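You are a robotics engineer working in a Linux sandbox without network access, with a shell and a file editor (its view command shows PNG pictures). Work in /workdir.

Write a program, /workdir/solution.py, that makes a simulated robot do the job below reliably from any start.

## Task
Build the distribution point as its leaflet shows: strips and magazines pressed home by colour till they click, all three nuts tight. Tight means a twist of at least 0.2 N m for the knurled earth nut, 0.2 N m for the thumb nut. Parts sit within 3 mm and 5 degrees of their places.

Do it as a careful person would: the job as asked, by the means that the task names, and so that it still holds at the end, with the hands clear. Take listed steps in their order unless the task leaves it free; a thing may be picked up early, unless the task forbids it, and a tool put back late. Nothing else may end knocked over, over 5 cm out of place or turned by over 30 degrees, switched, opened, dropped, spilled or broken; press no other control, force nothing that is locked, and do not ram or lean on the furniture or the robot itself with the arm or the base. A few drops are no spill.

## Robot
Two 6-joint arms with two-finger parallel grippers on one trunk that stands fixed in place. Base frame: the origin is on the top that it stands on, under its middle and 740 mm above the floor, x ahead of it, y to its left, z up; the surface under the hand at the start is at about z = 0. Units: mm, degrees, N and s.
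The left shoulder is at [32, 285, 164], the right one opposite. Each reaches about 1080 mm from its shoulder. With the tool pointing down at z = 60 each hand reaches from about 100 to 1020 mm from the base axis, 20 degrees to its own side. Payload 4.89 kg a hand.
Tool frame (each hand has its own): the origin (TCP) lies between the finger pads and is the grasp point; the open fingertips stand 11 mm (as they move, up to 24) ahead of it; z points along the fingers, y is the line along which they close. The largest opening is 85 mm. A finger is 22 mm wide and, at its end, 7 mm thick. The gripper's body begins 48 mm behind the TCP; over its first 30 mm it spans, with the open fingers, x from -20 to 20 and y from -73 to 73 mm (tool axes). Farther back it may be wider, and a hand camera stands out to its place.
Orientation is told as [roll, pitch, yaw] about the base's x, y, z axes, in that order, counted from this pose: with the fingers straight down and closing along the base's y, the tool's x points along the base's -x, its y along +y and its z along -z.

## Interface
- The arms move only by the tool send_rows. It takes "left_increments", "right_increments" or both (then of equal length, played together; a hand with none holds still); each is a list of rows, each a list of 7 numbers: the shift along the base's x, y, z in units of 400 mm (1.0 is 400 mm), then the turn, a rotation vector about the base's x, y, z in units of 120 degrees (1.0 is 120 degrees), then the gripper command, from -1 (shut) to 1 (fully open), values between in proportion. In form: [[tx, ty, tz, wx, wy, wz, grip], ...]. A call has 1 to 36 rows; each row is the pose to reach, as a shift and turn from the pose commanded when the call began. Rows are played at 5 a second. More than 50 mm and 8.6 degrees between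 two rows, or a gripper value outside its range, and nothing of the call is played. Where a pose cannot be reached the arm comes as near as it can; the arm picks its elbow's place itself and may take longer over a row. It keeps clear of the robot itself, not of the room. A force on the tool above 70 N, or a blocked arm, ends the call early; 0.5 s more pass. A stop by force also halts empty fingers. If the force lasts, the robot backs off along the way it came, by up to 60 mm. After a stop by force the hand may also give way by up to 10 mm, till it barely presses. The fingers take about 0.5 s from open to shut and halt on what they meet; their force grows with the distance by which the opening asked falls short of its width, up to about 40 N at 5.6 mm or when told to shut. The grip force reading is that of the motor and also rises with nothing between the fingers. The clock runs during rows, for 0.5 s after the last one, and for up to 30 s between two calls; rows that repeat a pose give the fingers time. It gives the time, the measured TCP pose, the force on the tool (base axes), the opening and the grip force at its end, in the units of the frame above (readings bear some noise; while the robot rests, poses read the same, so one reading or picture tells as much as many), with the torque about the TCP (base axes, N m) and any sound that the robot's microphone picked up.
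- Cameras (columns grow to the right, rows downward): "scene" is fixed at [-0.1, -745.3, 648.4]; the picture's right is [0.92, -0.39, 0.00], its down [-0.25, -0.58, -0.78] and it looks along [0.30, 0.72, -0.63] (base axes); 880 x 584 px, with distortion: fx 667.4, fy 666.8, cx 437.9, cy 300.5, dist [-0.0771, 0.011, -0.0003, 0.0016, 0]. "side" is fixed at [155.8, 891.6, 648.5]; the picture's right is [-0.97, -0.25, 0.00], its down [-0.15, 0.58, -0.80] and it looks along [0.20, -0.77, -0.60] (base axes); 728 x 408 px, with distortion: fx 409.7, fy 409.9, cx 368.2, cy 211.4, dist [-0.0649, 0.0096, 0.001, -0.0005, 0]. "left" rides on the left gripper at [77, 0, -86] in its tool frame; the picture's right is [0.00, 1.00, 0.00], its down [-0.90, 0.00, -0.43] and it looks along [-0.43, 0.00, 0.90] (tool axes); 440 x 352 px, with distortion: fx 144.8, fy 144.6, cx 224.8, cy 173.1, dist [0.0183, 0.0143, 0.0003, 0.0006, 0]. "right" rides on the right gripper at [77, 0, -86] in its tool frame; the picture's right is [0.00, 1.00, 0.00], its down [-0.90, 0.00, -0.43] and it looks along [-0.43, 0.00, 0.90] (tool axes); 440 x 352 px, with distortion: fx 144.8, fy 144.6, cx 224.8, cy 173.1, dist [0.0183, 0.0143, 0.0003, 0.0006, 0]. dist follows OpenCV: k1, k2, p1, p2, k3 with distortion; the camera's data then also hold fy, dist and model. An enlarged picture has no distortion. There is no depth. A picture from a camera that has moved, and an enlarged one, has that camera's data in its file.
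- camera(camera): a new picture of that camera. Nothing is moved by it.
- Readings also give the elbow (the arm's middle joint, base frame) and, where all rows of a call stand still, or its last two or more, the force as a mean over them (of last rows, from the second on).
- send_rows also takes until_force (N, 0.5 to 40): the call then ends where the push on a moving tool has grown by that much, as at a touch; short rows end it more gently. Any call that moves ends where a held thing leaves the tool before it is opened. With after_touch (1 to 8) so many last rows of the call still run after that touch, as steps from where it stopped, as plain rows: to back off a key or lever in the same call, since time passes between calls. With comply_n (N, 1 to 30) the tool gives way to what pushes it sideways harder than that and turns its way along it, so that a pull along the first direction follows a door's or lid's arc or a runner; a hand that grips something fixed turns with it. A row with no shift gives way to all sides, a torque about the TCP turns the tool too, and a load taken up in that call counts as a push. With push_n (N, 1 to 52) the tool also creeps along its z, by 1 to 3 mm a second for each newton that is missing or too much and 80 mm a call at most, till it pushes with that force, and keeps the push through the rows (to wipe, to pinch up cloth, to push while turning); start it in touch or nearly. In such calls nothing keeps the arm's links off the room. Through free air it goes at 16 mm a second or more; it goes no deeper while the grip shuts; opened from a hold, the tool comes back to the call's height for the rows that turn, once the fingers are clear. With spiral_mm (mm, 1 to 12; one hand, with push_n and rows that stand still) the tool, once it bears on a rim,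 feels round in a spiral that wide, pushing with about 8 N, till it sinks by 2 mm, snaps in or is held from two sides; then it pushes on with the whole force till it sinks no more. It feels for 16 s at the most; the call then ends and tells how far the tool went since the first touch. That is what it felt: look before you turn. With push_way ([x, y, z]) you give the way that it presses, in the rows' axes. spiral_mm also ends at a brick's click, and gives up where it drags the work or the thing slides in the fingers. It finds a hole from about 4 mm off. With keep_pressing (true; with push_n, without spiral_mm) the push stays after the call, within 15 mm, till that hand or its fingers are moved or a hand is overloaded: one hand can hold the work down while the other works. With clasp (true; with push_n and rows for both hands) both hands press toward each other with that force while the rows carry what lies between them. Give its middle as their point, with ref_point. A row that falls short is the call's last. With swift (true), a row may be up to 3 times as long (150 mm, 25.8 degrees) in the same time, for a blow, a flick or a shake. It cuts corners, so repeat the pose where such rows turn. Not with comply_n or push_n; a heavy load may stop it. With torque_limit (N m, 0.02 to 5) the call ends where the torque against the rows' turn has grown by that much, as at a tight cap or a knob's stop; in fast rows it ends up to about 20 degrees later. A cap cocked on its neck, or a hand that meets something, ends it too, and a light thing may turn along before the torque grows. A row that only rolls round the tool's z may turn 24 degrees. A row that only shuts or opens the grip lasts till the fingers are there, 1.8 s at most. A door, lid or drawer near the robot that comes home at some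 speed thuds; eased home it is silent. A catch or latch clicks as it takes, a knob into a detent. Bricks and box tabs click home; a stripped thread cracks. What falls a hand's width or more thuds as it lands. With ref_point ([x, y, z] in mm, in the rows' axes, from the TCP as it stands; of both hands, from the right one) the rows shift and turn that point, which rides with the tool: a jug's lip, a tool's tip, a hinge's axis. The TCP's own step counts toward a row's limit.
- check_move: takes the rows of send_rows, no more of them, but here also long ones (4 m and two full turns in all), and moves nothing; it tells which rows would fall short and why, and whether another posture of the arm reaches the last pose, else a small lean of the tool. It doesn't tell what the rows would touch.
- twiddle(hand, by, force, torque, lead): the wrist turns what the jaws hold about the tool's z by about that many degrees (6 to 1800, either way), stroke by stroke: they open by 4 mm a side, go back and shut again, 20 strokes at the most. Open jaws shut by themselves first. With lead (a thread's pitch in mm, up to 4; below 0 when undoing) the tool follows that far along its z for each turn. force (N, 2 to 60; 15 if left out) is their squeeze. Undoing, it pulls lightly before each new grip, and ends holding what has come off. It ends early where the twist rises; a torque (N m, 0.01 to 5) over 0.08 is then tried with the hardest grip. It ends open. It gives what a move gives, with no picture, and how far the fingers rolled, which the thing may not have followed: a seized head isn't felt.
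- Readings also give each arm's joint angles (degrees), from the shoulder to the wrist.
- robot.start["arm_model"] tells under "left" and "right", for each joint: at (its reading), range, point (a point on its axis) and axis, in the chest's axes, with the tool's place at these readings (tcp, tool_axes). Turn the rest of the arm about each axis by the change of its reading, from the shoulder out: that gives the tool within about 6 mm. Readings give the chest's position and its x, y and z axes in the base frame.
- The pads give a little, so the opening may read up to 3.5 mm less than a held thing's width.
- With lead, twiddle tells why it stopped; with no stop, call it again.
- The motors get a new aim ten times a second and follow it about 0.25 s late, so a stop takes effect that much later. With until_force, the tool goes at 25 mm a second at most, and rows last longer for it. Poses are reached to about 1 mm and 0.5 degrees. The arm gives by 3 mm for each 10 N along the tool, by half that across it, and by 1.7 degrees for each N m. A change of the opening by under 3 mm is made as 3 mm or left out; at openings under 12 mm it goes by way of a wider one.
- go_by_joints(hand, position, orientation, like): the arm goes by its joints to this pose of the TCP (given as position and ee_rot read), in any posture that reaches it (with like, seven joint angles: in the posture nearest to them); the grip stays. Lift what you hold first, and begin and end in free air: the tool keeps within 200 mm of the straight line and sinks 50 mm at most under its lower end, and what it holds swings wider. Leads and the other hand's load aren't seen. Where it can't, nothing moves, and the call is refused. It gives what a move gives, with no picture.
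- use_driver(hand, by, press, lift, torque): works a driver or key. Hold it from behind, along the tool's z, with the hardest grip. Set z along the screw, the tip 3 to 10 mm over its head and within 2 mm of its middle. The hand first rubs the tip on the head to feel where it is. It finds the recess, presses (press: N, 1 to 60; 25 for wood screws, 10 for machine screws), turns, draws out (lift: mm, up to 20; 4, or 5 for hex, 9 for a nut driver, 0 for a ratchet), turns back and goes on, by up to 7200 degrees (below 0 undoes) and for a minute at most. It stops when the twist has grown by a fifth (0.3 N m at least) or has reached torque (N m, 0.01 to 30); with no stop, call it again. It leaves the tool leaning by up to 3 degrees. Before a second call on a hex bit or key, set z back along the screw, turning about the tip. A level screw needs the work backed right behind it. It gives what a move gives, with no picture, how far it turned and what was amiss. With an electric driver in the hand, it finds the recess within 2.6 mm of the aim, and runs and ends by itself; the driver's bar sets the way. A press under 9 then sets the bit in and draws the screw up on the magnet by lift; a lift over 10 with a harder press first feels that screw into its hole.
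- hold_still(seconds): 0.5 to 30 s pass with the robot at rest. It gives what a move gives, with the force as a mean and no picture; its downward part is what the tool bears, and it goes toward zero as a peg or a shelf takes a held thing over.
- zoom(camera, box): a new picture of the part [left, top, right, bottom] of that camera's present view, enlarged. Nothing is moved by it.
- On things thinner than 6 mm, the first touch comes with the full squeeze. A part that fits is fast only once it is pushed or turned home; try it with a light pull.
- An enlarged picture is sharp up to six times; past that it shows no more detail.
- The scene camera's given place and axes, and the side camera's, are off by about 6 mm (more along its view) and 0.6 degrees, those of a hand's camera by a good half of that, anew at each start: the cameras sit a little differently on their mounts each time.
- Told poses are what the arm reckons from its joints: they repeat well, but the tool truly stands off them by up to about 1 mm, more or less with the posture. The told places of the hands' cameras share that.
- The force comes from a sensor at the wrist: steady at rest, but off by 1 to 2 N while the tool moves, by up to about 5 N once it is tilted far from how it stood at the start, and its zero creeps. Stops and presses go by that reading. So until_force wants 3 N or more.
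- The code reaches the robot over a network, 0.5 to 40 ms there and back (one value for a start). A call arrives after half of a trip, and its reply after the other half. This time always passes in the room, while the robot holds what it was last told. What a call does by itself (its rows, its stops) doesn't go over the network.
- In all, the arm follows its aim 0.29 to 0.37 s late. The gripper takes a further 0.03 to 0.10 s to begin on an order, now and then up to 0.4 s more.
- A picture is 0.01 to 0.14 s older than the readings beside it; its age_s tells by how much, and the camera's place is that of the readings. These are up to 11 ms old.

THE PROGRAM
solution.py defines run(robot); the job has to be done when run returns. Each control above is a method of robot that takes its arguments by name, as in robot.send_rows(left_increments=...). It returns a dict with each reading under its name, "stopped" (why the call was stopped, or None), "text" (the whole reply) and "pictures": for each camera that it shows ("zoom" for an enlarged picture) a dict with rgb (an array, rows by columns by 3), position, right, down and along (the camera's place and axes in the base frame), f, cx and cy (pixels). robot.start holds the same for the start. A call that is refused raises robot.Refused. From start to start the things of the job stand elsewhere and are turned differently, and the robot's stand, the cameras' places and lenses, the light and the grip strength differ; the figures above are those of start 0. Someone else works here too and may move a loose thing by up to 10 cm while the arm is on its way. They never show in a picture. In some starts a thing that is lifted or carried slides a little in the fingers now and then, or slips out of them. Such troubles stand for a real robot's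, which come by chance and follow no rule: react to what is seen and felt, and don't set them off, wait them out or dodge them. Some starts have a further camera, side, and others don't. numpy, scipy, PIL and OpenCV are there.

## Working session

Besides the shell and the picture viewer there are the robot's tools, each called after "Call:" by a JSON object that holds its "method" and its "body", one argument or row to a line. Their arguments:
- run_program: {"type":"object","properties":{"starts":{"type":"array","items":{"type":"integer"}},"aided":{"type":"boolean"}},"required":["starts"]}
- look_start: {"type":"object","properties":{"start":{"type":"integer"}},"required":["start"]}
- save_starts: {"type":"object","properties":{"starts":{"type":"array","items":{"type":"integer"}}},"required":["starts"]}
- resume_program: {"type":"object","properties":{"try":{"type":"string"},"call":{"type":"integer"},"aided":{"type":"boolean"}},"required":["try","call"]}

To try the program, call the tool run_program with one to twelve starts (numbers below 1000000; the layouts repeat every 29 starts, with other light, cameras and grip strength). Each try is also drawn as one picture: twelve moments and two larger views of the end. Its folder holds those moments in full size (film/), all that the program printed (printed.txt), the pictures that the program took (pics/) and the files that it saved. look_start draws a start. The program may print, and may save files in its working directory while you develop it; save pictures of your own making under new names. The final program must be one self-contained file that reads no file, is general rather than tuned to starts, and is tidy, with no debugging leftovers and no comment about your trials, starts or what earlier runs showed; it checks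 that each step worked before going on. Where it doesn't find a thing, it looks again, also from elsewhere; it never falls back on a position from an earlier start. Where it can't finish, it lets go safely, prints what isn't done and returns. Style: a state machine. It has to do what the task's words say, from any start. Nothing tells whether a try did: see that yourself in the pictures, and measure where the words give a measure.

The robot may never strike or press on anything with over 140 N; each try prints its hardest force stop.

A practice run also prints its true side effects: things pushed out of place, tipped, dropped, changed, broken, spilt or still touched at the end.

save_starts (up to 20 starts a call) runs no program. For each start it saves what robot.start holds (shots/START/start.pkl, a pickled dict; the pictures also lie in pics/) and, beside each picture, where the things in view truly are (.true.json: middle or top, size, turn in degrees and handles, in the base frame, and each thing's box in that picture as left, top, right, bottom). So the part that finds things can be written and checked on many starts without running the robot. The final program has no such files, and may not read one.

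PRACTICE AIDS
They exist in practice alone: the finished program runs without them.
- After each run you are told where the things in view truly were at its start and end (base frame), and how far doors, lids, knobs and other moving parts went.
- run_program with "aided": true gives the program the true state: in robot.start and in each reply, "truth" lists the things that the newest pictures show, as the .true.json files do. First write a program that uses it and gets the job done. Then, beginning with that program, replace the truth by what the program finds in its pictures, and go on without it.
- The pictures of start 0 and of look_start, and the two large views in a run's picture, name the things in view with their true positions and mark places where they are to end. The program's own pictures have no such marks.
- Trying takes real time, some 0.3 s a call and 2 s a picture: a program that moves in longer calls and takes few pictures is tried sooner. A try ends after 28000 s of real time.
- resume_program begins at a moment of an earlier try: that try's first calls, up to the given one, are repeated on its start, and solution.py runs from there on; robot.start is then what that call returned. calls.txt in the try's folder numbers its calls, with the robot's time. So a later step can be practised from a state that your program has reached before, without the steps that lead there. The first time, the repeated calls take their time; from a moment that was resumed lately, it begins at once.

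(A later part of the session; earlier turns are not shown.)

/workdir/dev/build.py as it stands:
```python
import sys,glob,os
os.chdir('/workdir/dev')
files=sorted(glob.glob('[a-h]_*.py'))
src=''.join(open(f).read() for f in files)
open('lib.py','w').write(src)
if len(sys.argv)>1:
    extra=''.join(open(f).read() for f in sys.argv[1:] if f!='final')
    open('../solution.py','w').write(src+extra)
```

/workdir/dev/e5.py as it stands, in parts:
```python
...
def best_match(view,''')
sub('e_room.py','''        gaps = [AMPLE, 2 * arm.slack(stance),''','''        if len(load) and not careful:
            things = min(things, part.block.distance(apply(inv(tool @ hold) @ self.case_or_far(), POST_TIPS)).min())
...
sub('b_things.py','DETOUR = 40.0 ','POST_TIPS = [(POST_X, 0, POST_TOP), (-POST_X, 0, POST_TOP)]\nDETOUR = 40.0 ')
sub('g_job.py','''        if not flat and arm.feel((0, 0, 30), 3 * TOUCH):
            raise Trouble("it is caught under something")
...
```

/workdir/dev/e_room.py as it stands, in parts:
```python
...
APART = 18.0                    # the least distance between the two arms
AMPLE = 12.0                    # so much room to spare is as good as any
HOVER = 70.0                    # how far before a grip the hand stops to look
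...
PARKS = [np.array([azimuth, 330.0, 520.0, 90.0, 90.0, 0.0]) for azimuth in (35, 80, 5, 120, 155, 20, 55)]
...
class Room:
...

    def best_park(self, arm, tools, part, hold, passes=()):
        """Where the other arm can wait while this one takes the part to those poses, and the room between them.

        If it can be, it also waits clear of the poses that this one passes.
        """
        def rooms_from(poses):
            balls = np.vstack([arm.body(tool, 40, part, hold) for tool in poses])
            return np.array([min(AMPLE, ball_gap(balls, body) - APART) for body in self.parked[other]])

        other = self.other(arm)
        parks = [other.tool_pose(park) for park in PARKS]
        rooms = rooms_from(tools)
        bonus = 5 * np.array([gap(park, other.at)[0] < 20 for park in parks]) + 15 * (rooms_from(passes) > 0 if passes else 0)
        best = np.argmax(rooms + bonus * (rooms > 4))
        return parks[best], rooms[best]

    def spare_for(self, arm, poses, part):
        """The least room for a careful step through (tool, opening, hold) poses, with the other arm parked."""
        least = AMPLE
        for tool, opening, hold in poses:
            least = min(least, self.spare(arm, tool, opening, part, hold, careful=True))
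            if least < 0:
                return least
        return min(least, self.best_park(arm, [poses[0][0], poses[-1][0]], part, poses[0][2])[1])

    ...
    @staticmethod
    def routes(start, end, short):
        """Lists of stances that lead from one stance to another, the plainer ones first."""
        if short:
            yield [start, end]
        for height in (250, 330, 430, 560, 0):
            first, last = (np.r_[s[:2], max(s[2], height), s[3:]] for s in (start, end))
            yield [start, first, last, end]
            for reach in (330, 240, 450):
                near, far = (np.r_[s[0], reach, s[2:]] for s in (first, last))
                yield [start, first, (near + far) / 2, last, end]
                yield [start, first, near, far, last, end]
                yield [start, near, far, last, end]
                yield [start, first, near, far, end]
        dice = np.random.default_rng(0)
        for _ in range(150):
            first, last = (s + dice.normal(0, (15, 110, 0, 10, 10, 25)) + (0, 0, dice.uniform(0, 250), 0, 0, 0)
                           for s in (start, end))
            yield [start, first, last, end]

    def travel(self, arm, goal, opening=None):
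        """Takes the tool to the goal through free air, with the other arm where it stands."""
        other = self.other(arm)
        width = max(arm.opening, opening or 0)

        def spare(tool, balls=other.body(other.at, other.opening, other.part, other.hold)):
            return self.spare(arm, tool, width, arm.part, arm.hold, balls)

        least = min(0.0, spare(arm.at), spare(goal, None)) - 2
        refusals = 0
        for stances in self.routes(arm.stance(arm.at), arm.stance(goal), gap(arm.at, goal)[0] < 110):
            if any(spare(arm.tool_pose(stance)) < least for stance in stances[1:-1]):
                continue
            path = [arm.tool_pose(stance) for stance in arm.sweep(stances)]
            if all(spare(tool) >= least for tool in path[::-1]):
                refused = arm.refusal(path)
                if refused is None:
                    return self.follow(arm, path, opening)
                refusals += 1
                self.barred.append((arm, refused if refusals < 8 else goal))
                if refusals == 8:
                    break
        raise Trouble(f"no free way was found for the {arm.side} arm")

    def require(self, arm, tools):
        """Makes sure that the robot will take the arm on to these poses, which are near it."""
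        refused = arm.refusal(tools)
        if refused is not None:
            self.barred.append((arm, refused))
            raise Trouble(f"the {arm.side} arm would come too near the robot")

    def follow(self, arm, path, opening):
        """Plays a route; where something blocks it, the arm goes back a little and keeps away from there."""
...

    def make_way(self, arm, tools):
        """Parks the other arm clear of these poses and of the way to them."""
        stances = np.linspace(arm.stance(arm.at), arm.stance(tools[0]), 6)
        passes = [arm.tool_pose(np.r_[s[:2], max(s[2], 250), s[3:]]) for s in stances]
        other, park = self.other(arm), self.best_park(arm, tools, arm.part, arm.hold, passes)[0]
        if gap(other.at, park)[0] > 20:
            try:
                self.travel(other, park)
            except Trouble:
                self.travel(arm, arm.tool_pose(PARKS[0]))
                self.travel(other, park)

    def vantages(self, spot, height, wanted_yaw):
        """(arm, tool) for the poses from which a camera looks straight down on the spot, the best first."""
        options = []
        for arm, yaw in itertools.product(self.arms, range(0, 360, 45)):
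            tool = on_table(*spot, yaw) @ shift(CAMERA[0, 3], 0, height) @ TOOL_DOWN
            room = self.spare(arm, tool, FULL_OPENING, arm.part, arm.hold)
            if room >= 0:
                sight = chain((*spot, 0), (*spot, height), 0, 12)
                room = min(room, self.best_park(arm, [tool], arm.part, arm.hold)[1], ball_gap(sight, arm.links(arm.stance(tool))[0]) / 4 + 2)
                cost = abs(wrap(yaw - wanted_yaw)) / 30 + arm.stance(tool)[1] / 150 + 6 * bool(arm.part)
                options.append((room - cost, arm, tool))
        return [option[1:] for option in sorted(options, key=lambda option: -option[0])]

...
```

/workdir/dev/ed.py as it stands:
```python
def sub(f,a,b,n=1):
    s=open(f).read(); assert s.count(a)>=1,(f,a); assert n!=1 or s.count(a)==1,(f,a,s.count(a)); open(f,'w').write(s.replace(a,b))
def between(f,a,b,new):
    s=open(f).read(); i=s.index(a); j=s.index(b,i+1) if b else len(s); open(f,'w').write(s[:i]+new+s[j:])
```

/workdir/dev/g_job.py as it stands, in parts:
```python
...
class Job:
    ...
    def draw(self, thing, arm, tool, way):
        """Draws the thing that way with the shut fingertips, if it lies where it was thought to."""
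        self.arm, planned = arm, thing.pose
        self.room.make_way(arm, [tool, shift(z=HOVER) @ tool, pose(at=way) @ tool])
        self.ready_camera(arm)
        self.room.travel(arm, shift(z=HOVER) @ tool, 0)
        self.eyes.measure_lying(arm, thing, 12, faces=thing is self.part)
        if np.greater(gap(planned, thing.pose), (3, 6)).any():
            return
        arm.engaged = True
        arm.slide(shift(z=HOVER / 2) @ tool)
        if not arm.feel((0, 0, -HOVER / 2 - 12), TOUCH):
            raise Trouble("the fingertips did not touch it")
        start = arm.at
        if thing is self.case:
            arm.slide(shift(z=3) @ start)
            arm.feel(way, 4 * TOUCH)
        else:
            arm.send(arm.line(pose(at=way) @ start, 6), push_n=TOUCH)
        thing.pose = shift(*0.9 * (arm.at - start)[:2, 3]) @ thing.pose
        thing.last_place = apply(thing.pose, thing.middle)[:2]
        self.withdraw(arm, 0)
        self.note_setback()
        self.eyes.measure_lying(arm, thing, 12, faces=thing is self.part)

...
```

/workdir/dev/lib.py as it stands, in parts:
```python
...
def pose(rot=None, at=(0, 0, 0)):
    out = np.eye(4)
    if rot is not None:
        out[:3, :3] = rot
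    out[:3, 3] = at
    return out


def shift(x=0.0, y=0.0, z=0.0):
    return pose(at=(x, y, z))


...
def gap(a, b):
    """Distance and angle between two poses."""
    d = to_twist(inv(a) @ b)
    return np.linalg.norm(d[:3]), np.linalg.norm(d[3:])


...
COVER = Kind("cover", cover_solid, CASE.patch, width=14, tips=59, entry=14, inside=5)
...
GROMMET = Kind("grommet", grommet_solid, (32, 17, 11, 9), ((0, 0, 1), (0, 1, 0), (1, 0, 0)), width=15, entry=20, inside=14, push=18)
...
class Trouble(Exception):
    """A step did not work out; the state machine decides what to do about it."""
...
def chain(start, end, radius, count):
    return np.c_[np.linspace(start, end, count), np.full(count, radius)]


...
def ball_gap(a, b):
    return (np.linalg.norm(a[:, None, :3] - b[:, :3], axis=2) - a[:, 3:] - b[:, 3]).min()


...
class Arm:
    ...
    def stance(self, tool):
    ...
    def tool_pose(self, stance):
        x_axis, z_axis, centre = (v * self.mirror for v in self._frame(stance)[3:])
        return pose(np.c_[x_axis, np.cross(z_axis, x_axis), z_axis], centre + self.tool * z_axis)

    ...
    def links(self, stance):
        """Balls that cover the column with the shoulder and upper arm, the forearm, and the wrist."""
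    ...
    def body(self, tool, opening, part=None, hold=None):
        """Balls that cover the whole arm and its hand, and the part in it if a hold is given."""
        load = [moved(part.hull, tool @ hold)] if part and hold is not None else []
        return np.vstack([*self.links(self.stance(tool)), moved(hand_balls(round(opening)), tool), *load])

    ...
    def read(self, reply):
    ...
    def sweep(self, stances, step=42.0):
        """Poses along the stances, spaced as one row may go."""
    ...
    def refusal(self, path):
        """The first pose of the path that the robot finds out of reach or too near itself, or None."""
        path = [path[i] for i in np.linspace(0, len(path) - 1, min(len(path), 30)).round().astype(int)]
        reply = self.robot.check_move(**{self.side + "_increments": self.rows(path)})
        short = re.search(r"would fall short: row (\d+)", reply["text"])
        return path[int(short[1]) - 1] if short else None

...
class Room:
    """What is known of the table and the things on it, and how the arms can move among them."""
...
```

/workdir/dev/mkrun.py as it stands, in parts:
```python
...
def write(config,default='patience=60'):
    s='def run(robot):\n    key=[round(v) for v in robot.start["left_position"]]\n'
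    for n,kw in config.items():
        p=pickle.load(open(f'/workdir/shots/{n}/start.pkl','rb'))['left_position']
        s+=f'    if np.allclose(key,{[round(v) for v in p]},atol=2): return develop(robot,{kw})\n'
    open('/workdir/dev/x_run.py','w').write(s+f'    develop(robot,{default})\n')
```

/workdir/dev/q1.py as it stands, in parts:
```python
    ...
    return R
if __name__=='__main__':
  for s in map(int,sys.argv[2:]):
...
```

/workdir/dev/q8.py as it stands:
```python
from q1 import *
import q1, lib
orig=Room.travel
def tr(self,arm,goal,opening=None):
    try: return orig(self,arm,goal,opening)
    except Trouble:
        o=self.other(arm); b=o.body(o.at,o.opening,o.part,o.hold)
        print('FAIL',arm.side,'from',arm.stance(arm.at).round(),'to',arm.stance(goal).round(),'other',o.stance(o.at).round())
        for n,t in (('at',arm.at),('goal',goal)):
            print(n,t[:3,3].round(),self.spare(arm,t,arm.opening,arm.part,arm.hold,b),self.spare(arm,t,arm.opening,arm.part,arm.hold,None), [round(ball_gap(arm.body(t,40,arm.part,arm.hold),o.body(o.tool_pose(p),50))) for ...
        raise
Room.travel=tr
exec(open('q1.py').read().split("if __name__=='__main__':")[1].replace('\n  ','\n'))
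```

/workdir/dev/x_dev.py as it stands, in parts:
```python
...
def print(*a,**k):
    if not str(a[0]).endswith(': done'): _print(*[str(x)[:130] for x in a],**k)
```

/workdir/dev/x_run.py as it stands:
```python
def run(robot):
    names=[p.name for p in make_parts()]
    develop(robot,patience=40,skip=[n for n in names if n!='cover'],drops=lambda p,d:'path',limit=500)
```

```bash
cd /workdir/dev; cat > e_tmp.py <<'E'
from ed import *
s=open('e_room.py').read()
a=s.index('    def best_park(self'); b=s.index('    def spare_for(self')
s=s[:a]+'''    def park_rooms(self, arm, tools, part, hold):
        """For each of the other arm's parks, the room that it leaves this one to take the part to those poses."""
        balls = np.vstack([arm.body(tool, 40, part, hold) for tool in tools])
        return [min(AMPLE, ball_gap(balls, body) - APART) for body in self.parked[self.other(arm)]]

'''+s[b:]
s=s.replace('self.best_park(arm, [poses[0][0], poses[-1][0]], part, poses[0][2])[1]','max(self.park_rooms(arm, [poses[0][0], poses[-1][0]], part, poses[0][2]))')
s=s.replace('''                room = min(room, self.best_park(arm, [tool], arm.part, arm.hold)[1], ball_gap(sight, arm.links(arm.stance(tool))[0]) / 4 + 2)
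''','''                room = min(room, max(self.park_rooms(arm, [tool], arm.part, arm.hold)),
                           ball_gap(sight, arm.links(arm.stance(tool))[0]) / 4 + 2)
''')
s=s.replace('def routes(start, end, short):','def routes(start, end, short, tries):').replace('''the plainer ones first."""
        if short''','''the plain ones, then so many tries at others."""
        if short''').replace('''from one stance to another, the plain ones''','''from one stance to another: the plain ones''').replace('for _ in range(150):','for _ in range(tries):')
a=s.index('    def travel(self'); b=s.index('    def require(self')
s=s[:a]+'''    def free_paths(self, arm, goal, opening, balls, tries):
        """The routes to the goal, as poses, that keep clear of things and of the other arm's balls."""
        def spare(tool, other=balls):
            return self.spare(arm, tool, opening, arm.part, arm.hold, other)

        least = min(0.0, spare(arm.at), spare(goal, None)) - 2
        if spare(goal) < least:
            return
        for stances in self.routes(arm.stance(arm.at), arm.stance(goal), gap(arm.at, goal)[0] < 110, tries):
            if all(spare(arm.tool_pose(stance)) >= least for stance in stances[1:-1]):
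                path = [arm.tool_pose(stance) for stance in arm.sweep(stances)]
                if all(spare(tool) >= least for tool in path[::-1]):
                    yield path

    def travel(self, arm, goal, opening=None):
        """Takes the tool to the goal through free air, with the other arm where it stands."""
        other = self.other(arm)
        balls = other.body(other.at, other.opening, other.part, other.hold)
        for count, path in enumerate(itertools.islice(self.free_paths(arm, goal, max(arm.opening, opening or 0), balls, 150), 8)):
            refused = arm.refusal(path)
            if refused is None:
                return self.follow(arm, path, opening)
            self.barred.append((arm, refused if count < 7 else goal))
        raise Trouble(f"no free way was found for the {arm.side} arm")

'''+s[b:]
a=s.index('    def make_way(self'); b=s.index('    def vantages(self')
s=s[:a]+'''    def make_way(self, arm, tools):
        """Parks the other arm clear of these poses and, if it can be, of a plain route to the last of them."""
        other, rooms = self.other(arm), self.park_rooms(arm, tools, arm.part, arm.hold)
        parks = [other.tool_pose(park) for park in PARKS]
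        there = [gap(park, other.at)[0] < 20 for park in parks]
        order = sorted(range(len(PARKS)), key=lambda k: -rooms[k] - 8 * (there[k] and rooms[k] > 4))
        passable = (k for k in order if rooms[k] >= 0 and any(self.free_paths(arm, tools[-1], arm.opening, self.parked[other][k], 0)))
        for k in itertools.chain(passable, order[:1]):
            with contextlib.suppress(Trouble):
                return None if there[k] else self.travel(other, parks[k])
        self.travel(arm, arm.tool_pose(PARKS[0]))
        self.travel(other, parks[order[0]])

'''+s[b:]
open('e_room.py','w').write(s)
sub('g_job.py','[tool, shift(z=HOVER) @ tool, pose(at=way) @ tool]','[tool, pose(at=way) @ tool, shift(z=HOVER) @ tool]')
E
cp e_room.py /tmp/e_room.bak; python3 e_tmp.py; rm e_tmp.py; grep -n "best_park" *.py | grep -v "^lib\|^q"; python3 build.py; (python3 q8.py 1 0 1 2 3 4 5 6 7 8 9 10 11 12 13 14 > /tmp/qa.txt 2>&1 &) ;  python3 q8.py 1 15 16 17 18 19 20 21 22 23 24 25 26 27 28; sleep 5; cat /tmp/qa.txt
```

```text
x_dev.py:86:            if room.spare(arm,tool,60,part,arm.hold)>2 and room.best_park(arm,[tool],part,arm.hold)[1]>2:
15 cpu 19 s 148 r/11 r/12 rL12n/11 lL22/11 l>12/11 r>12/11 l/12 r/6 r/6 r>12/5 l/11 l/11 l/12
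16 cpu 38 s 224 rL30/2 rv l/11 TIGHT first grommet ('right', array([  1., -30.,   0.])) 20s rL30/7 rv lL15/4 r>12/11 rL15/12 r>7v r/12 r/5 r/5 r>7v r/6 rL15/11 r/12 r/12
17 cpu 16 s 152 r/11 r/11 r/11 r/12 r>11/12 l>11/12 r/11 r>12/6 l/6 l>12/6 r/12 r/11 r/12
FAIL right from [ 35. 330. 520.  90.  90.   0.] to [ 80. 330. 520.  90.  90.   0.] other [ -65.  881.  178.   90.   90. -111.]
at [ 407. -499.  442.] 12.0 12.0 [313, 370, 366, 405, 481, 331, 320]
goal [ 249. -722.  442.] -36.54475652101438 12.0 [370, 386, 429, 433, 495, 394, 358]
18 cpu 15 s 171 l/11 l/11 l/12 l/11 r>11/11 l/12 lL15/12 l/5 rL30>12/5 rL15/6 r/11 r/12 r/12
19 cpu 16 s 152 earth bar NOPICK [ 582. -487.] r/4 rL30/3 r/5 l/12 l>12/11 r/12 r/6 rL15>12/5 r>12/5 l/12 l/10 l/12
FAIL left from [-52. 876. 175.  90.  90.  39.] to [-70. 844. 225.  90.  90.  -4.] other [  5. 330. 520.  90.  90.  -0.]
at [ 494. -353.   97.] 12.0 12.0 [108, 133, 41, 165, 235, 46, 149]
goal [ 226. -419.  147.] 12.0 12.0 [20, -70, 32, -85, -2, 45, -31]
[('<module>', 29), ('tr', 5), ('travel', 1213)] [(array([  5., 330., 520.,  90.,  90.,  -0.]), array([ 401., -315.,  442.])), (array([-52., 876., 175.,  90.,  90.,  39.]), array([ 494., -353.,   97.]))]
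20 cpu 31 s 50 rL30/1 lL12n/11 TIGHT first grommet ('right', array([ 22., -21.,   0.])) 22s TROUBLE first grommet no free way was found for the left arm
21 cpu 15 s 163 l/10 l/11 l/11 l/11 l>11/11 r>12/11 l/12 r/5 r/5 l>12/5 r/12 l/10 l/12
22 cpu 12 s 133 l/10 l/12 l/12 r/11 r/11 r>12/11 l/12 ln/5 rL15>12/5 l/5 l/11 l/12 l/12
23 cpu 14 s 138 r/11 r/12 r/11 r/11 r/12 r/12 r/12 r>12/5 l>11/5 l/5 l/11 l/12 l/12
24 cpu 12 s 139 r/11 r/12 r/12 r/12 r/12 r/12 r>12/11 l>12/5 l/5 l/5 l/11 l/12 l/12
25 cpu 13 s 142 r/11 r/12 rL30/12 r/11 r>12/11 r>12/11 l/12 r/6 l/5 l/5 r/11 r/11 r/11
26 cpu 13 s 120 rL19/11 r/11 r/12 r/12 r/12 r/11 r>12/12 l/6 l>12/6 l/6 l/11 l/12 l/12
27 cpu 10 s 146 l/11 l/12 l/12 r/11 r/12 r/12 r>12/11 l/5 l>12/5 l/5 l/12 l/10 l/12
28 cpu 12 s 166 r/11 r/11 r/11 r/12 r/11 l>11/12 r/11 lL15>11/5 r/5 l>11/6 r/11 r/11 r/12
FAIL left from [ 35. 330. 520.  90.  90.  -0.] to [ 80. 330. 520.  90.  90.   0.] other [-66. 830. 187.  90.  90. -81.]
at [407. 499. 442.] -1.90299570772072 12.0 [313, 370, 367, 405, 481, 331, 320]
goal [249. 722. 442.] -50.55883759297382 12.0 [370, 386, 429, 433, 495, 394, 358]
FAIL left from [ 35. 330. 520.  90.  90.  -0.] to [120. 330. 520.  90.  90.   0.] other [-66. 830. 187.  90.  90. -81.]
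at [407. 499. 442.] -1.90299570772072 12.0 [313, 370, 367, 405, 481, 331, 320]
goal [ 11. 773. 442.] -38.793741457758586 12.0 [405, 433, 474, 475, 542, 433, 396]
0 cpu 21 s 142 r/10 r/12 r/12 r/11 r>12/11 l/12 l/12 l>12/5 r/6 l/6 r/11 r/11 r/12
FAIL left from [  5. 330. 520.  90.  90.   0.] to [ 80. 330. 520.  90.  90.  -0.] other [-65. 803. 187.  90.  90.  26.]
at [401. 315. 442.] -0.5509770123152435 12.0 [366, 429, 400, 474, 555, 374, 387]
goal [250. 722. 442.] -42.961566042898674 12.0 [370, 386, 429, 433, 496, 394, 358]
FAIL left from [  5. 330. 520.  90.  90.   0.] to [120. 330. 520.  90.  90.   0.] other [-65. 803. 187.  90.  90.  26.]
at [401. 315. 442.] -0.5509770123152435 12.0 [366, 429, 400, 474, 555, 374, 387]
goal [ 11. 773. 442.] -24.35280334970821 12.0 [405, 433, 474, 475, 542, 433, 396]
FAIL left from [  5. 330. 520.  90.  90.   0.] to [155. 330. 520.  90.  90.   0.] other [-65. 803. 187.  90.  90.  26.]
at [401. 315. 442.] -0.5509770123152435 12.0 [366, 429, 400, 474, 555, 374, 387]
goal [-182.  681.  442.] -0.5509770123152435 10.0 [481, 495, 555, 542, 604, 512, 467]
FAIL left from [  5. 330. 520.  90.  90.   0.] to [ 55. 330. 520.  90.  90.   0.] other [-65. 803. 187.  90.  90.  26.]
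at [401. 315. 442.] -0.5509770123152435 12.0 [366, 429, 400, 474, 555, 374, 387]
goal [359. 613. 442.] -37.49333112546523 12.0 [320, 358, 387, 396, 467, 346, 316]
1 cpu 26 s 124 r/11 r/12 r/12 r/11 r/12 l>12/11 r/12 r/6 r>12/5 l/6 r/11 r/12 r/12
2 cpu 10 s 122 r/11 r/11 r/12 r/12 r/12 r>12/11 l/12 l>12/5 r/6 l/5 l/11 l/12 l/11
3 cpu 17 s 181 l/11 l/11 l/12 ln/12 l>11/11 r/12 r>12/11 l>12/5 l/5 r>11/5 l/12 l/10 l/10
4 cpu 11 s 141 l/11 l/11 l/11 r/12 r>12/11 l>12/11 r/12 r>12/5 l/5 l/5 l/11 l/11 l/12
FAIL left from [ 35. 330. 520.  90.  90.  -0.] to [ 80. 330. 520.  90.  90.   0.] other [-65. 830. 187.  90.  90.  -1.]
at [407. 499. 442.] 12.0 12.0 [313, 370, 367, 405, 481, 332, 320]
goal [249. 722. 442.] -52.19546559458575 12.0 [370, 387, 429, 433, 496, 394, 358]
FAIL left from [ 35. 330. 520.  90.  90.  -0.] to [120. 330. 520.  90.  90.   0.] other [-65. 830. 187.  90.  90.  -1.]
at [407. 499. 442.] 12.0 12.0 [313, 370, 367, 405, 481, 332, 320]
goal [ 11. 773. 442.] -35.00290609990691 12.0 [405, 433, 474, 475, 542, 433, 396]
FAIL left from [ 35. 330. 520.  90.  90.  -0.] to [ 80. 330. 520.  90.  90.   0.] other [-65. 830. 187.  90.  90.  -1.]
at [407. 499. 442.] 12.0 12.0 [313, 370, 367, 405, 481, 332, 320]
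goal [249. 722. 442.] -52.19546559458575 12.0 [370, 387, 429, 433, 496, 394, 358]
FAIL right from [-65. 830. 187.  90.  90.  -1.] to [ 35. 330. 520.  90.  90.  -0.] other [ 35. 330. 520.  90.  90.  -0.]
at [284. 390. 108.] 12.0 12.0 [30, -36, 42, -17, 45, 44, 2]
goal [ 407. -500.  442.] 12.0 12.0 [313, 370, 367, 405, 481, 332, 320]
[('<module>', 29), ('make_way', 1243), ('tr', 5), ('travel', 1213)] [(array([-65., 830., 187.,  90.,  90.,  -1.]), array([284., 390., 108.])), (array([ 35., 330., 520.,  90.,  90.,  -0.]), array([407., 499., 442.]))]
5 cpu 15 s 112 r/10 r/10 r/12 r/11 r/12 r/12 r>12/11 l/5 l>12/5 r/5 TROUBLE cover no free way was found for the right arm
6 cpu 12 s 110 rL12/11 r/12 r/12 r/12 l/12 l/12 l/12 rL15>12/5 l/5 l/5 l/11 l/12 l/12
FAIL left from [ 35. 330. 520.  90.  90.  -0.] to [ 80. 330. 520.  90.  90.  -0.] other [ -66.  819.  187.   90.   90. -120.]
at [407. 500. 442.] 7.0591132705622925 12.0 [313, 370, 366, 405, 481, 331, 320]
goal [249. 722. 442.] -52.31434604711619 12.0 [370, 386, 429, 433, 495, 394, 358]
FAIL left from [ 35. 330. 520.  90.  90.  -0.] to [120. 330. 520.  90.  90.   0.] other [ -66.  819.  187.   90.   90. -120.]
at [407. 500. 442.] 7.0591132705622925 12.0 [313, 370, 366, 405, 481, 331, 320]
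goal [ 11. 773. 442.] -39.529795002874195 12.0 [405, 433, 474, 475, 542, 432, 396]
7 cpu 23 s 167 l/11 l/12 l/11 l/12 l>12/11 r>12/11 l>11/11 r/6 l/6 l>11/5 r/11 r/12 r/12
FAIL left from [ 35. 330. 520.  90.  90.  -0.] to [ 80. 330. 520.  90.  90.   0.] other [-64. 816. 186.  90.  90. -27.]
at [407. 499. 442.] 12.0 12.0 [313, 370, 367, 405, 481, 331, 320]
goal [249. 722. 442.] -46.99106914902783 12.0 [370, 386, 429, 433, 496, 394, 358]
FAIL left from [ 35. 330. 520.  90.  90.  -0.] to [120. 330. 520.  90.  90.   0.] other [-64. 816. 186.  90.  90. -27.]
at [407. 499. 442.] 12.0 12.0 [313, 370, 367, 405, 481, 331, 320]
goal [ 11. 773. 442.] -20.273037459684048 12.0 [405, 433, 474, 475, 542, 433, 396]
FAIL left from [ 35. 330. 520.  90.  90.  -0.] to [155. 330. 520.  90.  90.   0.] other [-64. 816. 186.  90.  90. -27.]
at [407. 499. 442.] 12.0 12.0 [313, 370, 367, 405, 481, 331, 320]
goal [-183.  681.  442.] 10.0 10.0 [481, 495, 555, 542, 604, 512, 467]
8 cpu 24 s 138 r/11 r/11 r/12 r/11 r/11 r/11 r>12/11 l>12/6 r>12/5 l/6 r/12 r/12 r/12
9 cpu 13 s 128 r/11 r/12 r/11 r/11 r>12/11 l/12 l/12 l>12/5 r/6 l/5 l/12 l/10 l/12
10 cpu 13 s 130 r/10 r/11 r/12 r/12 r/11 r/12 r/11 ln/6 l/6 l>11/5 l/12 l/12 l/12
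11 cpu 15 s 180 r/11 r/12 r/6 l/11 l>12/11 l/12 r>12/11 rL15>12/5 rL30/6 l>12/5 r/11 r/12 r/12
12 cpu 16 s 153 l/11 l/11 l/11 r/11 r>12/11 ln/12 l/12 l>12/5 l/5 r>12/5 l/11 l/12 l/12
13 cpu 13 s 176 r/11 r/11 r/11 r/11 r>12/11 l/12 l>12/11 l>12/5 l/5 l>12/5 l/12 l/10 l/12
```

```bash
cd /workdir/dev; sed -i 's/room.best_park(arm,\[tool\],part,arm.hold)\[1\]>2/max(room.park_rooms(arm,[tool],part,arm.hold))>2/' x_dev.py; cat > q10.py <<'E'
from q1 import *
orig=Room.make_way
def mw(self,arm,tools):
    o=self.other(arm); rooms=self.park_rooms(arm,tools,arm.part,arm.hold)
    ok=[any(self.free_paths(arm,tools[-1],arm.opening,b,0)) for b in self.parked[o]]
    if not any(k and r>=0 for k,r in zip(ok[:2],rooms)) and arm.part and arm.part.kind in (COVER,GROMMET):
        print(arm.side,arm.part.name,'rooms',np.round(rooms),'ok',ok,arm.stance(arm.at).round(),arm.stance(tools[-1]).round())
        for st in list(self.routes(arm.stance(arm.at),arm.stance(tools[-1]),False,0))[0:27:13]:
            path=[arm.tool_pose(s) for s in arm.sweep(st)]
            print(' free ',[round(self.spare(arm,t,arm.opening,arm.part,arm.hold)) for t in path])
            for k in (0,2): print(' park',k,[round(self.spare(arm,t,arm.opening,arm.part,arm.hold,self.parked[o][k])) for t in path])
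    return orig(self,arm,tools)
Room.make_way=mw
exec(open('q1.py').read().split("if __name__=='__main__':")[1].replace('\n  ','\n'))
E
python3 q10.py 1 5 0 & python3 q10.py 1 20 > /tmp/qa.txt; wait; cat /tmp/qa.txt
```

```text
[('<module>', 29), ('mw', 12), ('make_way', 1243), ('travel', 1213)] [(array([-65., 830., 187.,  90.,  90.,  -1.]), array([284., 390., 108.])), (array([ 35., 330., 520.,  90.,  90.,  -0.]), array([407., 499., 442.]))]
5 cpu 28 s 112 r/10 r/10 r/12 r/11 r/12 r/12 r>12/11 l/5 l>12/5 r/5 TROUBLE cover no free way was found for the right arm
0 cpu 37 s 142 r/10 r/12 r/12 r/11 r>12/11 l/12 l/12 l>12/5 r/6 l/6 r/11 r/11 r/12
left first grommet rooms [ -33.  -88.   12. -103.  -20.    4.  -76.] ok [False, False, False, False, False, False, False] [-52. 876. 175.  90.  90.  39.] [-70. 844. 225.  90.  90.  -4.]
 free  [12, -53, -55, -50, 6, 12, 12, 12, 12, 12, 12, 12]
 park 0 [12, -53, -55, -50, 6, 12, 12, 12, 12, 12, 9, 2]
 park 2 [3, -53, -55, -50, -53, -38, -42, -36, -33, -15, 8, 12]
 free  [12, -53, -66, -66, -66, -66, -66, -66, -66, -66, -66, -66, -55, 12, 12, 12]
 park 0 [12, -53, -66, -66, -66, -66, -66, -66, -66, -66, -66, -66, -55, 12, 8, 2]
 park 2 [3, -53, -66, -66, -66, -66, -66, -66, -66, -66, -66, -66, -55, 5, 8, 12]
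 free  [12, -53, -66, -66, -66, -66, -66, -66, -66, -66, -66, -66, -66, -66, -66, -66, -66, -54, 12, 12, 12]
 park 0 [12, -53, -66, -66, -66, -66, -66, -66, -66, -66, -66, -66, -66, -66, -66, -66, -66, -54, 12, 8, 2]
 park 2 [3, -53, -66, -66, -66, -66, -66, -66, -66, -66, -66, -66, -66, -66, -66, -66, -66, -54, 6, 8, 12]
[('<module>', 29), ('travel', 1213)] [(array([  5., 330., 520.,  90.,  90.,  -0.]), array([ 401., -315.,  442.])), (array([-52., 876., 175.,  90.,  90.,  39.]), array([ 494., -353.,   97.]))]
20 cpu 38 s 50 rL30/1 lL12n/11 TIGHT first grommet ('right', array([ 22., -21.,   0.])) 23s TROUBLE first grommet no free way was found for the left arm
```

```bash
cd /workdir/dev; cat > e_tmp.py <<'E'
from ed import *
sub('e_room.py','''        passable = (k for k in order if rooms[k] >= 0 and any(self.free_paths(arm, tools[-1], arm.opening, self.parked[other][k], 0)))
        for k in itertools.chain(passable, order[:1]):
''','''        roomy = [k for k in order if rooms[k] >= 0] or order[:1]
        passable = (k for k in roomy if any(self.free_paths(arm, tools[-1], arm.opening, self.parked[other][k], 0)))
        for k in itertools.chain(passable, roomy):
''')
sub('e_room.py','''            for reach in (330, 240, 450):
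''','''            for reach in (0.92 * min(start[1], end[1]), 330, 240, 450):
''')
sub('e_room.py','''                yield [start, first, near, far, end]
''','''                yield [start, first, near, far, end]
                yield [start, near, far, end]
''')
E
python3 e_tmp.py; rm e_tmp.py; python3 build.py; sed -i 's/ok\[:2\]/ok[:1]/' q10.py; python3 q10.py 1 5 0 & python3 q10.py 1 20 > /tmp/qa.txt; wait; cat /tmp/qa.txt
```

```text
right second grommet rooms [-23.   8.  10.  12.  12. -18. -16.] ok [False, True, True, True, True, True, False] [-31. 480. 176.  90.  90. -78.] [-67. 598. 226.  90.  90. -21.]
 free  [12, 12, 12, 12, 12, 12, 12, 12, 12, 12, 12, 12]
 park 0 [12, 12, 12, 12, 12, 12, 12, 12, 12, 12, -4, -4]
 park 2 [12, 12, 12, 12, 12, 12, 12, 12, 12, 12, 12, 12]
 free  [12, 12, 12, 12, 12, 12, 12, 12, 12, 12, 12, 12, 12, 12, 12, 12, 12, 12, 12, 12, 12]
 park 0 [12, 12, 12, 12, 12, 12, 12, 12, 12, 12, 12, 12, 12, 12, 12, 12, 12, 12, 12, -4, -4]
 park 2 [12, 12, 12, 12, 12, 12, 12, 12, 12, 12, 12, 12, 12, 12, 12, 12, 12, 12, 12, 12, 12]
 free  [12, 12, 12, 12, 12, 12, 12, 12, 12, 12, 12, 12, 12, 12, 12, 12, 12]
 park 0 [12, 12, 12, 12, 12, 12, 12, 12, 12, 12, 12, 12, 12, 12, 12, 3, -4]
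 park 2 [12, 12, 12, 12, 12, 12, 12, 12, 12, 12, 12, 12, 12, 12, 12, 12, 12]
right cover rooms [-0. 12. 12. 12. 12.  3. 12.] ok [False, True, False, True, False, False, False] [-65. 830. 187.  90.  90.  -1.] [-56. 555. 282.  90.  90. -32.]
 free  [12, 12, 12, 3, -6, -1, 3, 7, 12, 12]
 park 0 [-5, -35, -56, -42, -33, -27, -25, -32, -16, 0]
 park 2 [9, -12, 11, 3, -6, -1, 3, 7, 12, 12]
 free  [9, -7, -15, -12, -12, -14, -18, -19, -25, -25, -18, -27, -22, -25, -16, -12, -2, 6, 2, 12, 12, 12, 12, 12, 12, 12]
 park 0 [5, -7, -33, -47, -27, -18, -18, -19, -25, -25, -18, -27, -22, -25, -16, -12, -2, 6, 2, 12, 12, 12, 12, 12, 12, 0]
 park 2 [9, -7, -15, -12, -12, -14, -18, -19, -25, -25, -18, -27, -22, -25, -16, -12, -2, 6, 2, 12, 12, 12, 12, 12, 12, 12]
 free  [10, 7, -29, -21, -4, 12, 12, 12, 12, 12, 12, 12, 12, 12]
 park 0 [-1, -20, -36, -53, -68, -64, -72, -38, -5, 2, 12, 12, 9, 0]
 park 2 [10, 4, -29, -23, -29, -29, -31, -29, -26, -9, 11, 12, 12, 12]
5 cpu 46 s 130 r/10 r/10 r/12 r/11 r/12 r/12 r>12/11 l/5 l>12/5 r/5 r/12 r/12 r/12
right second grommet rooms [-13.  11.  12.  12.  12.  -3.  -3.] ok [True, True, True, True, True, True, False] [-21. 443. 176.  90.  90. -90.] [-65. 599. 226.  90.  90. -25.]
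 free  [12, 12, 12, 12, 12, 12, 12, 12, 12, 12, 12, 12, 12, 12]
 park 0 [12, 12, 12, 12, 12, 12, 12, 12, 12, 12, 12, 12, 10, 10]
 park 2 [12, 12, 12, 12, 12, 12, 12, 12, 12, 12, 12, 12, 12, 12]
 free  [12, 12, 12, 12, 12, 12, 12, 12, 12, 12, 12, 12, 12, 12, 12, 12, 12, 12, 12, 12, 12]
 park 0 [12, 12, 12, 12, 12, 12, 12, 12, 12, 12, 12, 12, 12, 12, 12, 12, 12, 12, 12, 10, 10]
 park 2 [12, 12, 12, 12, 12, 12, 12, 12, 12, 12, 12, 12, 12, 12, 12, 12, 12, 12, 12, 12, 12]
 free  [12, 12, 12, 12, 12, 12, 12, 12, 12, 12, 12, 12, 12, 12, 12, 12, 12, 12]
 park 0 [12, 12, 12, 12, 12, 12, 12, 12, 12, 12, 12, 12, 12, 12, 12, 12, 12, 10]
 park 2 [12, 12, 12, 12, 12, 12, 12, 12, 12, 12, 12, 12, 12, 12, 12, 12, 12, 12]
right cover rooms [ 9. 12. 12. 12. 12. 12. 12.] ok [False, True, False, True, False, False, False] [-66. 830. 187.  90.  90. -81.] [-54. 563. 282.  90.  90. -36.]
 free  [12, 12, 12, -9, -7, -3, 1, 5, 8, 12, 12]
 park 0 [-3, -33, -43, -47, -54, -64, -56, -40, -21, -1, 9]
 park 2 [-2, -12, 4, -9, -7, -3, 1, 5, 8, 12, 12]
 free  [6, -7, -12, -12, -10, -14, -16, -17, -12, -25, -21, -25, -20, -25, -19, -2, 11, 12, 12, 12, 12, 12, 8, 10, 12, 12, 12, 12, 12, 12, 12]
 park 0 [2, -7, -15, -28, -21, -17, -19, -17, -12, -25, -21, -25, -20, -25, -19, -2, 11, 12, 12, 12, 12, 12, 8, 10, 12, 12, 12, 12, 12, 12, 9]
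 park 2 [2, -7, -12, -12, -10, -14, -16, -17, -12, -25, -21, -25, -20, -25, -19, -2, 11, 12, 12, 12, 12, 12, 8, 10, 12, 12, 12, 12, 12, 12, 12]
 free  [8, 1, -25, -21, -4, 12, 12, 12, 12, 12, 12, 12, 12, 12, 12, 12, 12, 12, 12]
 park 0 [0, -19, -36, -53, -67, -59, -71, -45, -18, -25, -14, 7, 12, 12, 12, 12, 12, 12, 9]
 park 2 [1, -3, -27, -43, -49, -43, -38, -33, -25, -4, 12, 12, 12, 12, 12, 12, 12, 12, 12]
0 cpu 54 s 142 r/10 r/12 r/12 r/11 r>12/11 l/12 l/12 l>12/5 r/6 l/6 r/11 r/11 r/12
left first grommet rooms [ -33.  -88.   12. -103.  -20.    4.  -76.] ok [True, False, False, False, False, True, False] [-52. 876. 175.  90.  90.  39.] [-70. 844. 225.  90.  90.  -4.]
 free  [12, -53, -55, -50, 6, 12, 12, 12, 12, 12, 12, 12]
 park 0 [12, -53, -55, -50, 6, 12, 12, 12, 12, 12, 9, 2]
 park 2 [3, -53, -55, -50, -53, -38, -42, -36, -33, -15, 8, 12]
 free  [12, 12, 12, 12, 12, 12, 12, 12, 12, 12, 12, 12, 12, 12, 12, 12, 12, 12, 12, 12, 12, 12, 12, 12, 12, 12, 9, 12, 12, 12, 12, 12, 12, 12, 12, 12, 12, 12, 12, 12]
 park 0 [12, 12, 12, 12, 12, 12, 12, 12, 12, 12, 12, 12, 12, 12, 12, 12, 12, 12, 12, 12, 12, 12, 12, 12, 12, 12, 9, 12, 12, 12, 12, 8, -18, -36, -70, -61, -27, -12, 9, 2]
 park 2 [12, 10, -6, 3, 12, 12, 12, 12, 12, 12, 12, 12, 12, 12, 12, 12, 12, 12, 12, 12, 12, 12, 12, 12, 12, 12, 9, 12, 12, 12, 12, 12, 3, -16, -15, -1, 12, 12, 8, 12]
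 free  [12, 12, 12, 12, 12, 12, 12, 12, 12, 12, 12, 12, 12, 12, 12, 12, 12]
 park 0 [12, 12, 12, 12, 12, 12, 12, 12, 12, 12, 12, 12, 8, -2, -2, 1, 2]
 park 2 [7, -24, -39, -51, -55, -70, -56, -37, -47, -41, -21, 4, 12, 12, 12, 12, 12]
left cover rooms [-35. -62.   3. -24.  12.  -7. -59.] ok [False, False, True, False, True, False, False] [-49. 440. 186.  90.  90.  52.] [-63. 775. 281.  90.  90. -11.]
 free  [12, 12, 12, 12, 12, 12, 1, -1, 2, 4, 7, 10, 12, 12]
 park 0 [12, 12, 12, 12, 12, 12, 1, -1, 2, -8, -20, -29, -33, -35]
 park 2 [12, 12, 12, 12, 12, 12, 1, -1, 2, 4, 7, 7, 1, 3]
 free  [12, 12, 12, 10, 8, 12, 12, 12, 12, 12, 12, 12, 12, 12, 5, -7, -13, -6, 0, 7, 12, 12, 12, 12, 12, 12, 12, 12, 12, 12]
 park 0 [12, 12, 12, 10, 8, 12, 12, 12, 12, 12, 12, 12, 12, 12, 5, -7, -13, -6, 0, 7, 12, 12, 6, -34, -67, -59, -54, -45, -39, -35]
 park 2 [12, 12, 12, 10, 8, 12, 12, 12, 12, 12, 12, 12, 12, 12, 5, -7, -13, -6, 0, 7, 12, 12, -13, -18, -9, -2, 7, 12, 3, 3]
 free  [12, 12, 12, 12, 12, 12, 12, 12, 12, 12, 12, 12, 12, 12, 12, 12, 12, 12, 12, 12, 12, 12, 12, 12, 12]
 park 0 [12, 12, 12, 12, 12, 12, 12, 12, 12, 12, 12, 12, 12, 12, 12, 12, 12, -1, -39, -69, -60, -56, -44, -38, -35]
 park 2 [12, 12, 12, 12, 12, 12, 12, 12, 12, 12, 12, 12, 12, 12, 12, 12, 6, -16, -16, -9, -2, 6, 9, 0, 3]
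20 cpu 58 s 177 rL30/1 lL12n/11 TIGHT first grommet ('right', array([ 22., -21.,   0.])) 24s l/11 rL30/4 rL15/4 rL30>10/11 r/12 r/5 rL15/6 r>12/6 l/11 l/11 r/10
```

```bash
cd /workdir/dev; python3 -c "import mkrun;mkrun.write({})"; python3 build.py x_dev.py x_run.py; cat x_run.py; python3 -m pyflakes ../solution.py 2>/dev/null | head; python3 build.py >/dev/null; cp lib.py /tmp/lib_ok.py; python3 build.py x_dev.py x_run.py; (nohup python3 q8.py 2 0 1 2 3 4 5 6 7 8 9 10 11 12 13 14 15 16 17 18 19 20 21 22 23 24 25 26 27 28 > /tmp/qa.txt 2>&1 &) ; sleep 3; wc -l ../solution.py
```

```text
def run(robot):
    key=[round(v) for v in robot.start["left_position"]]
    develop(robot,patience=60)
2257 ../solution.py
```

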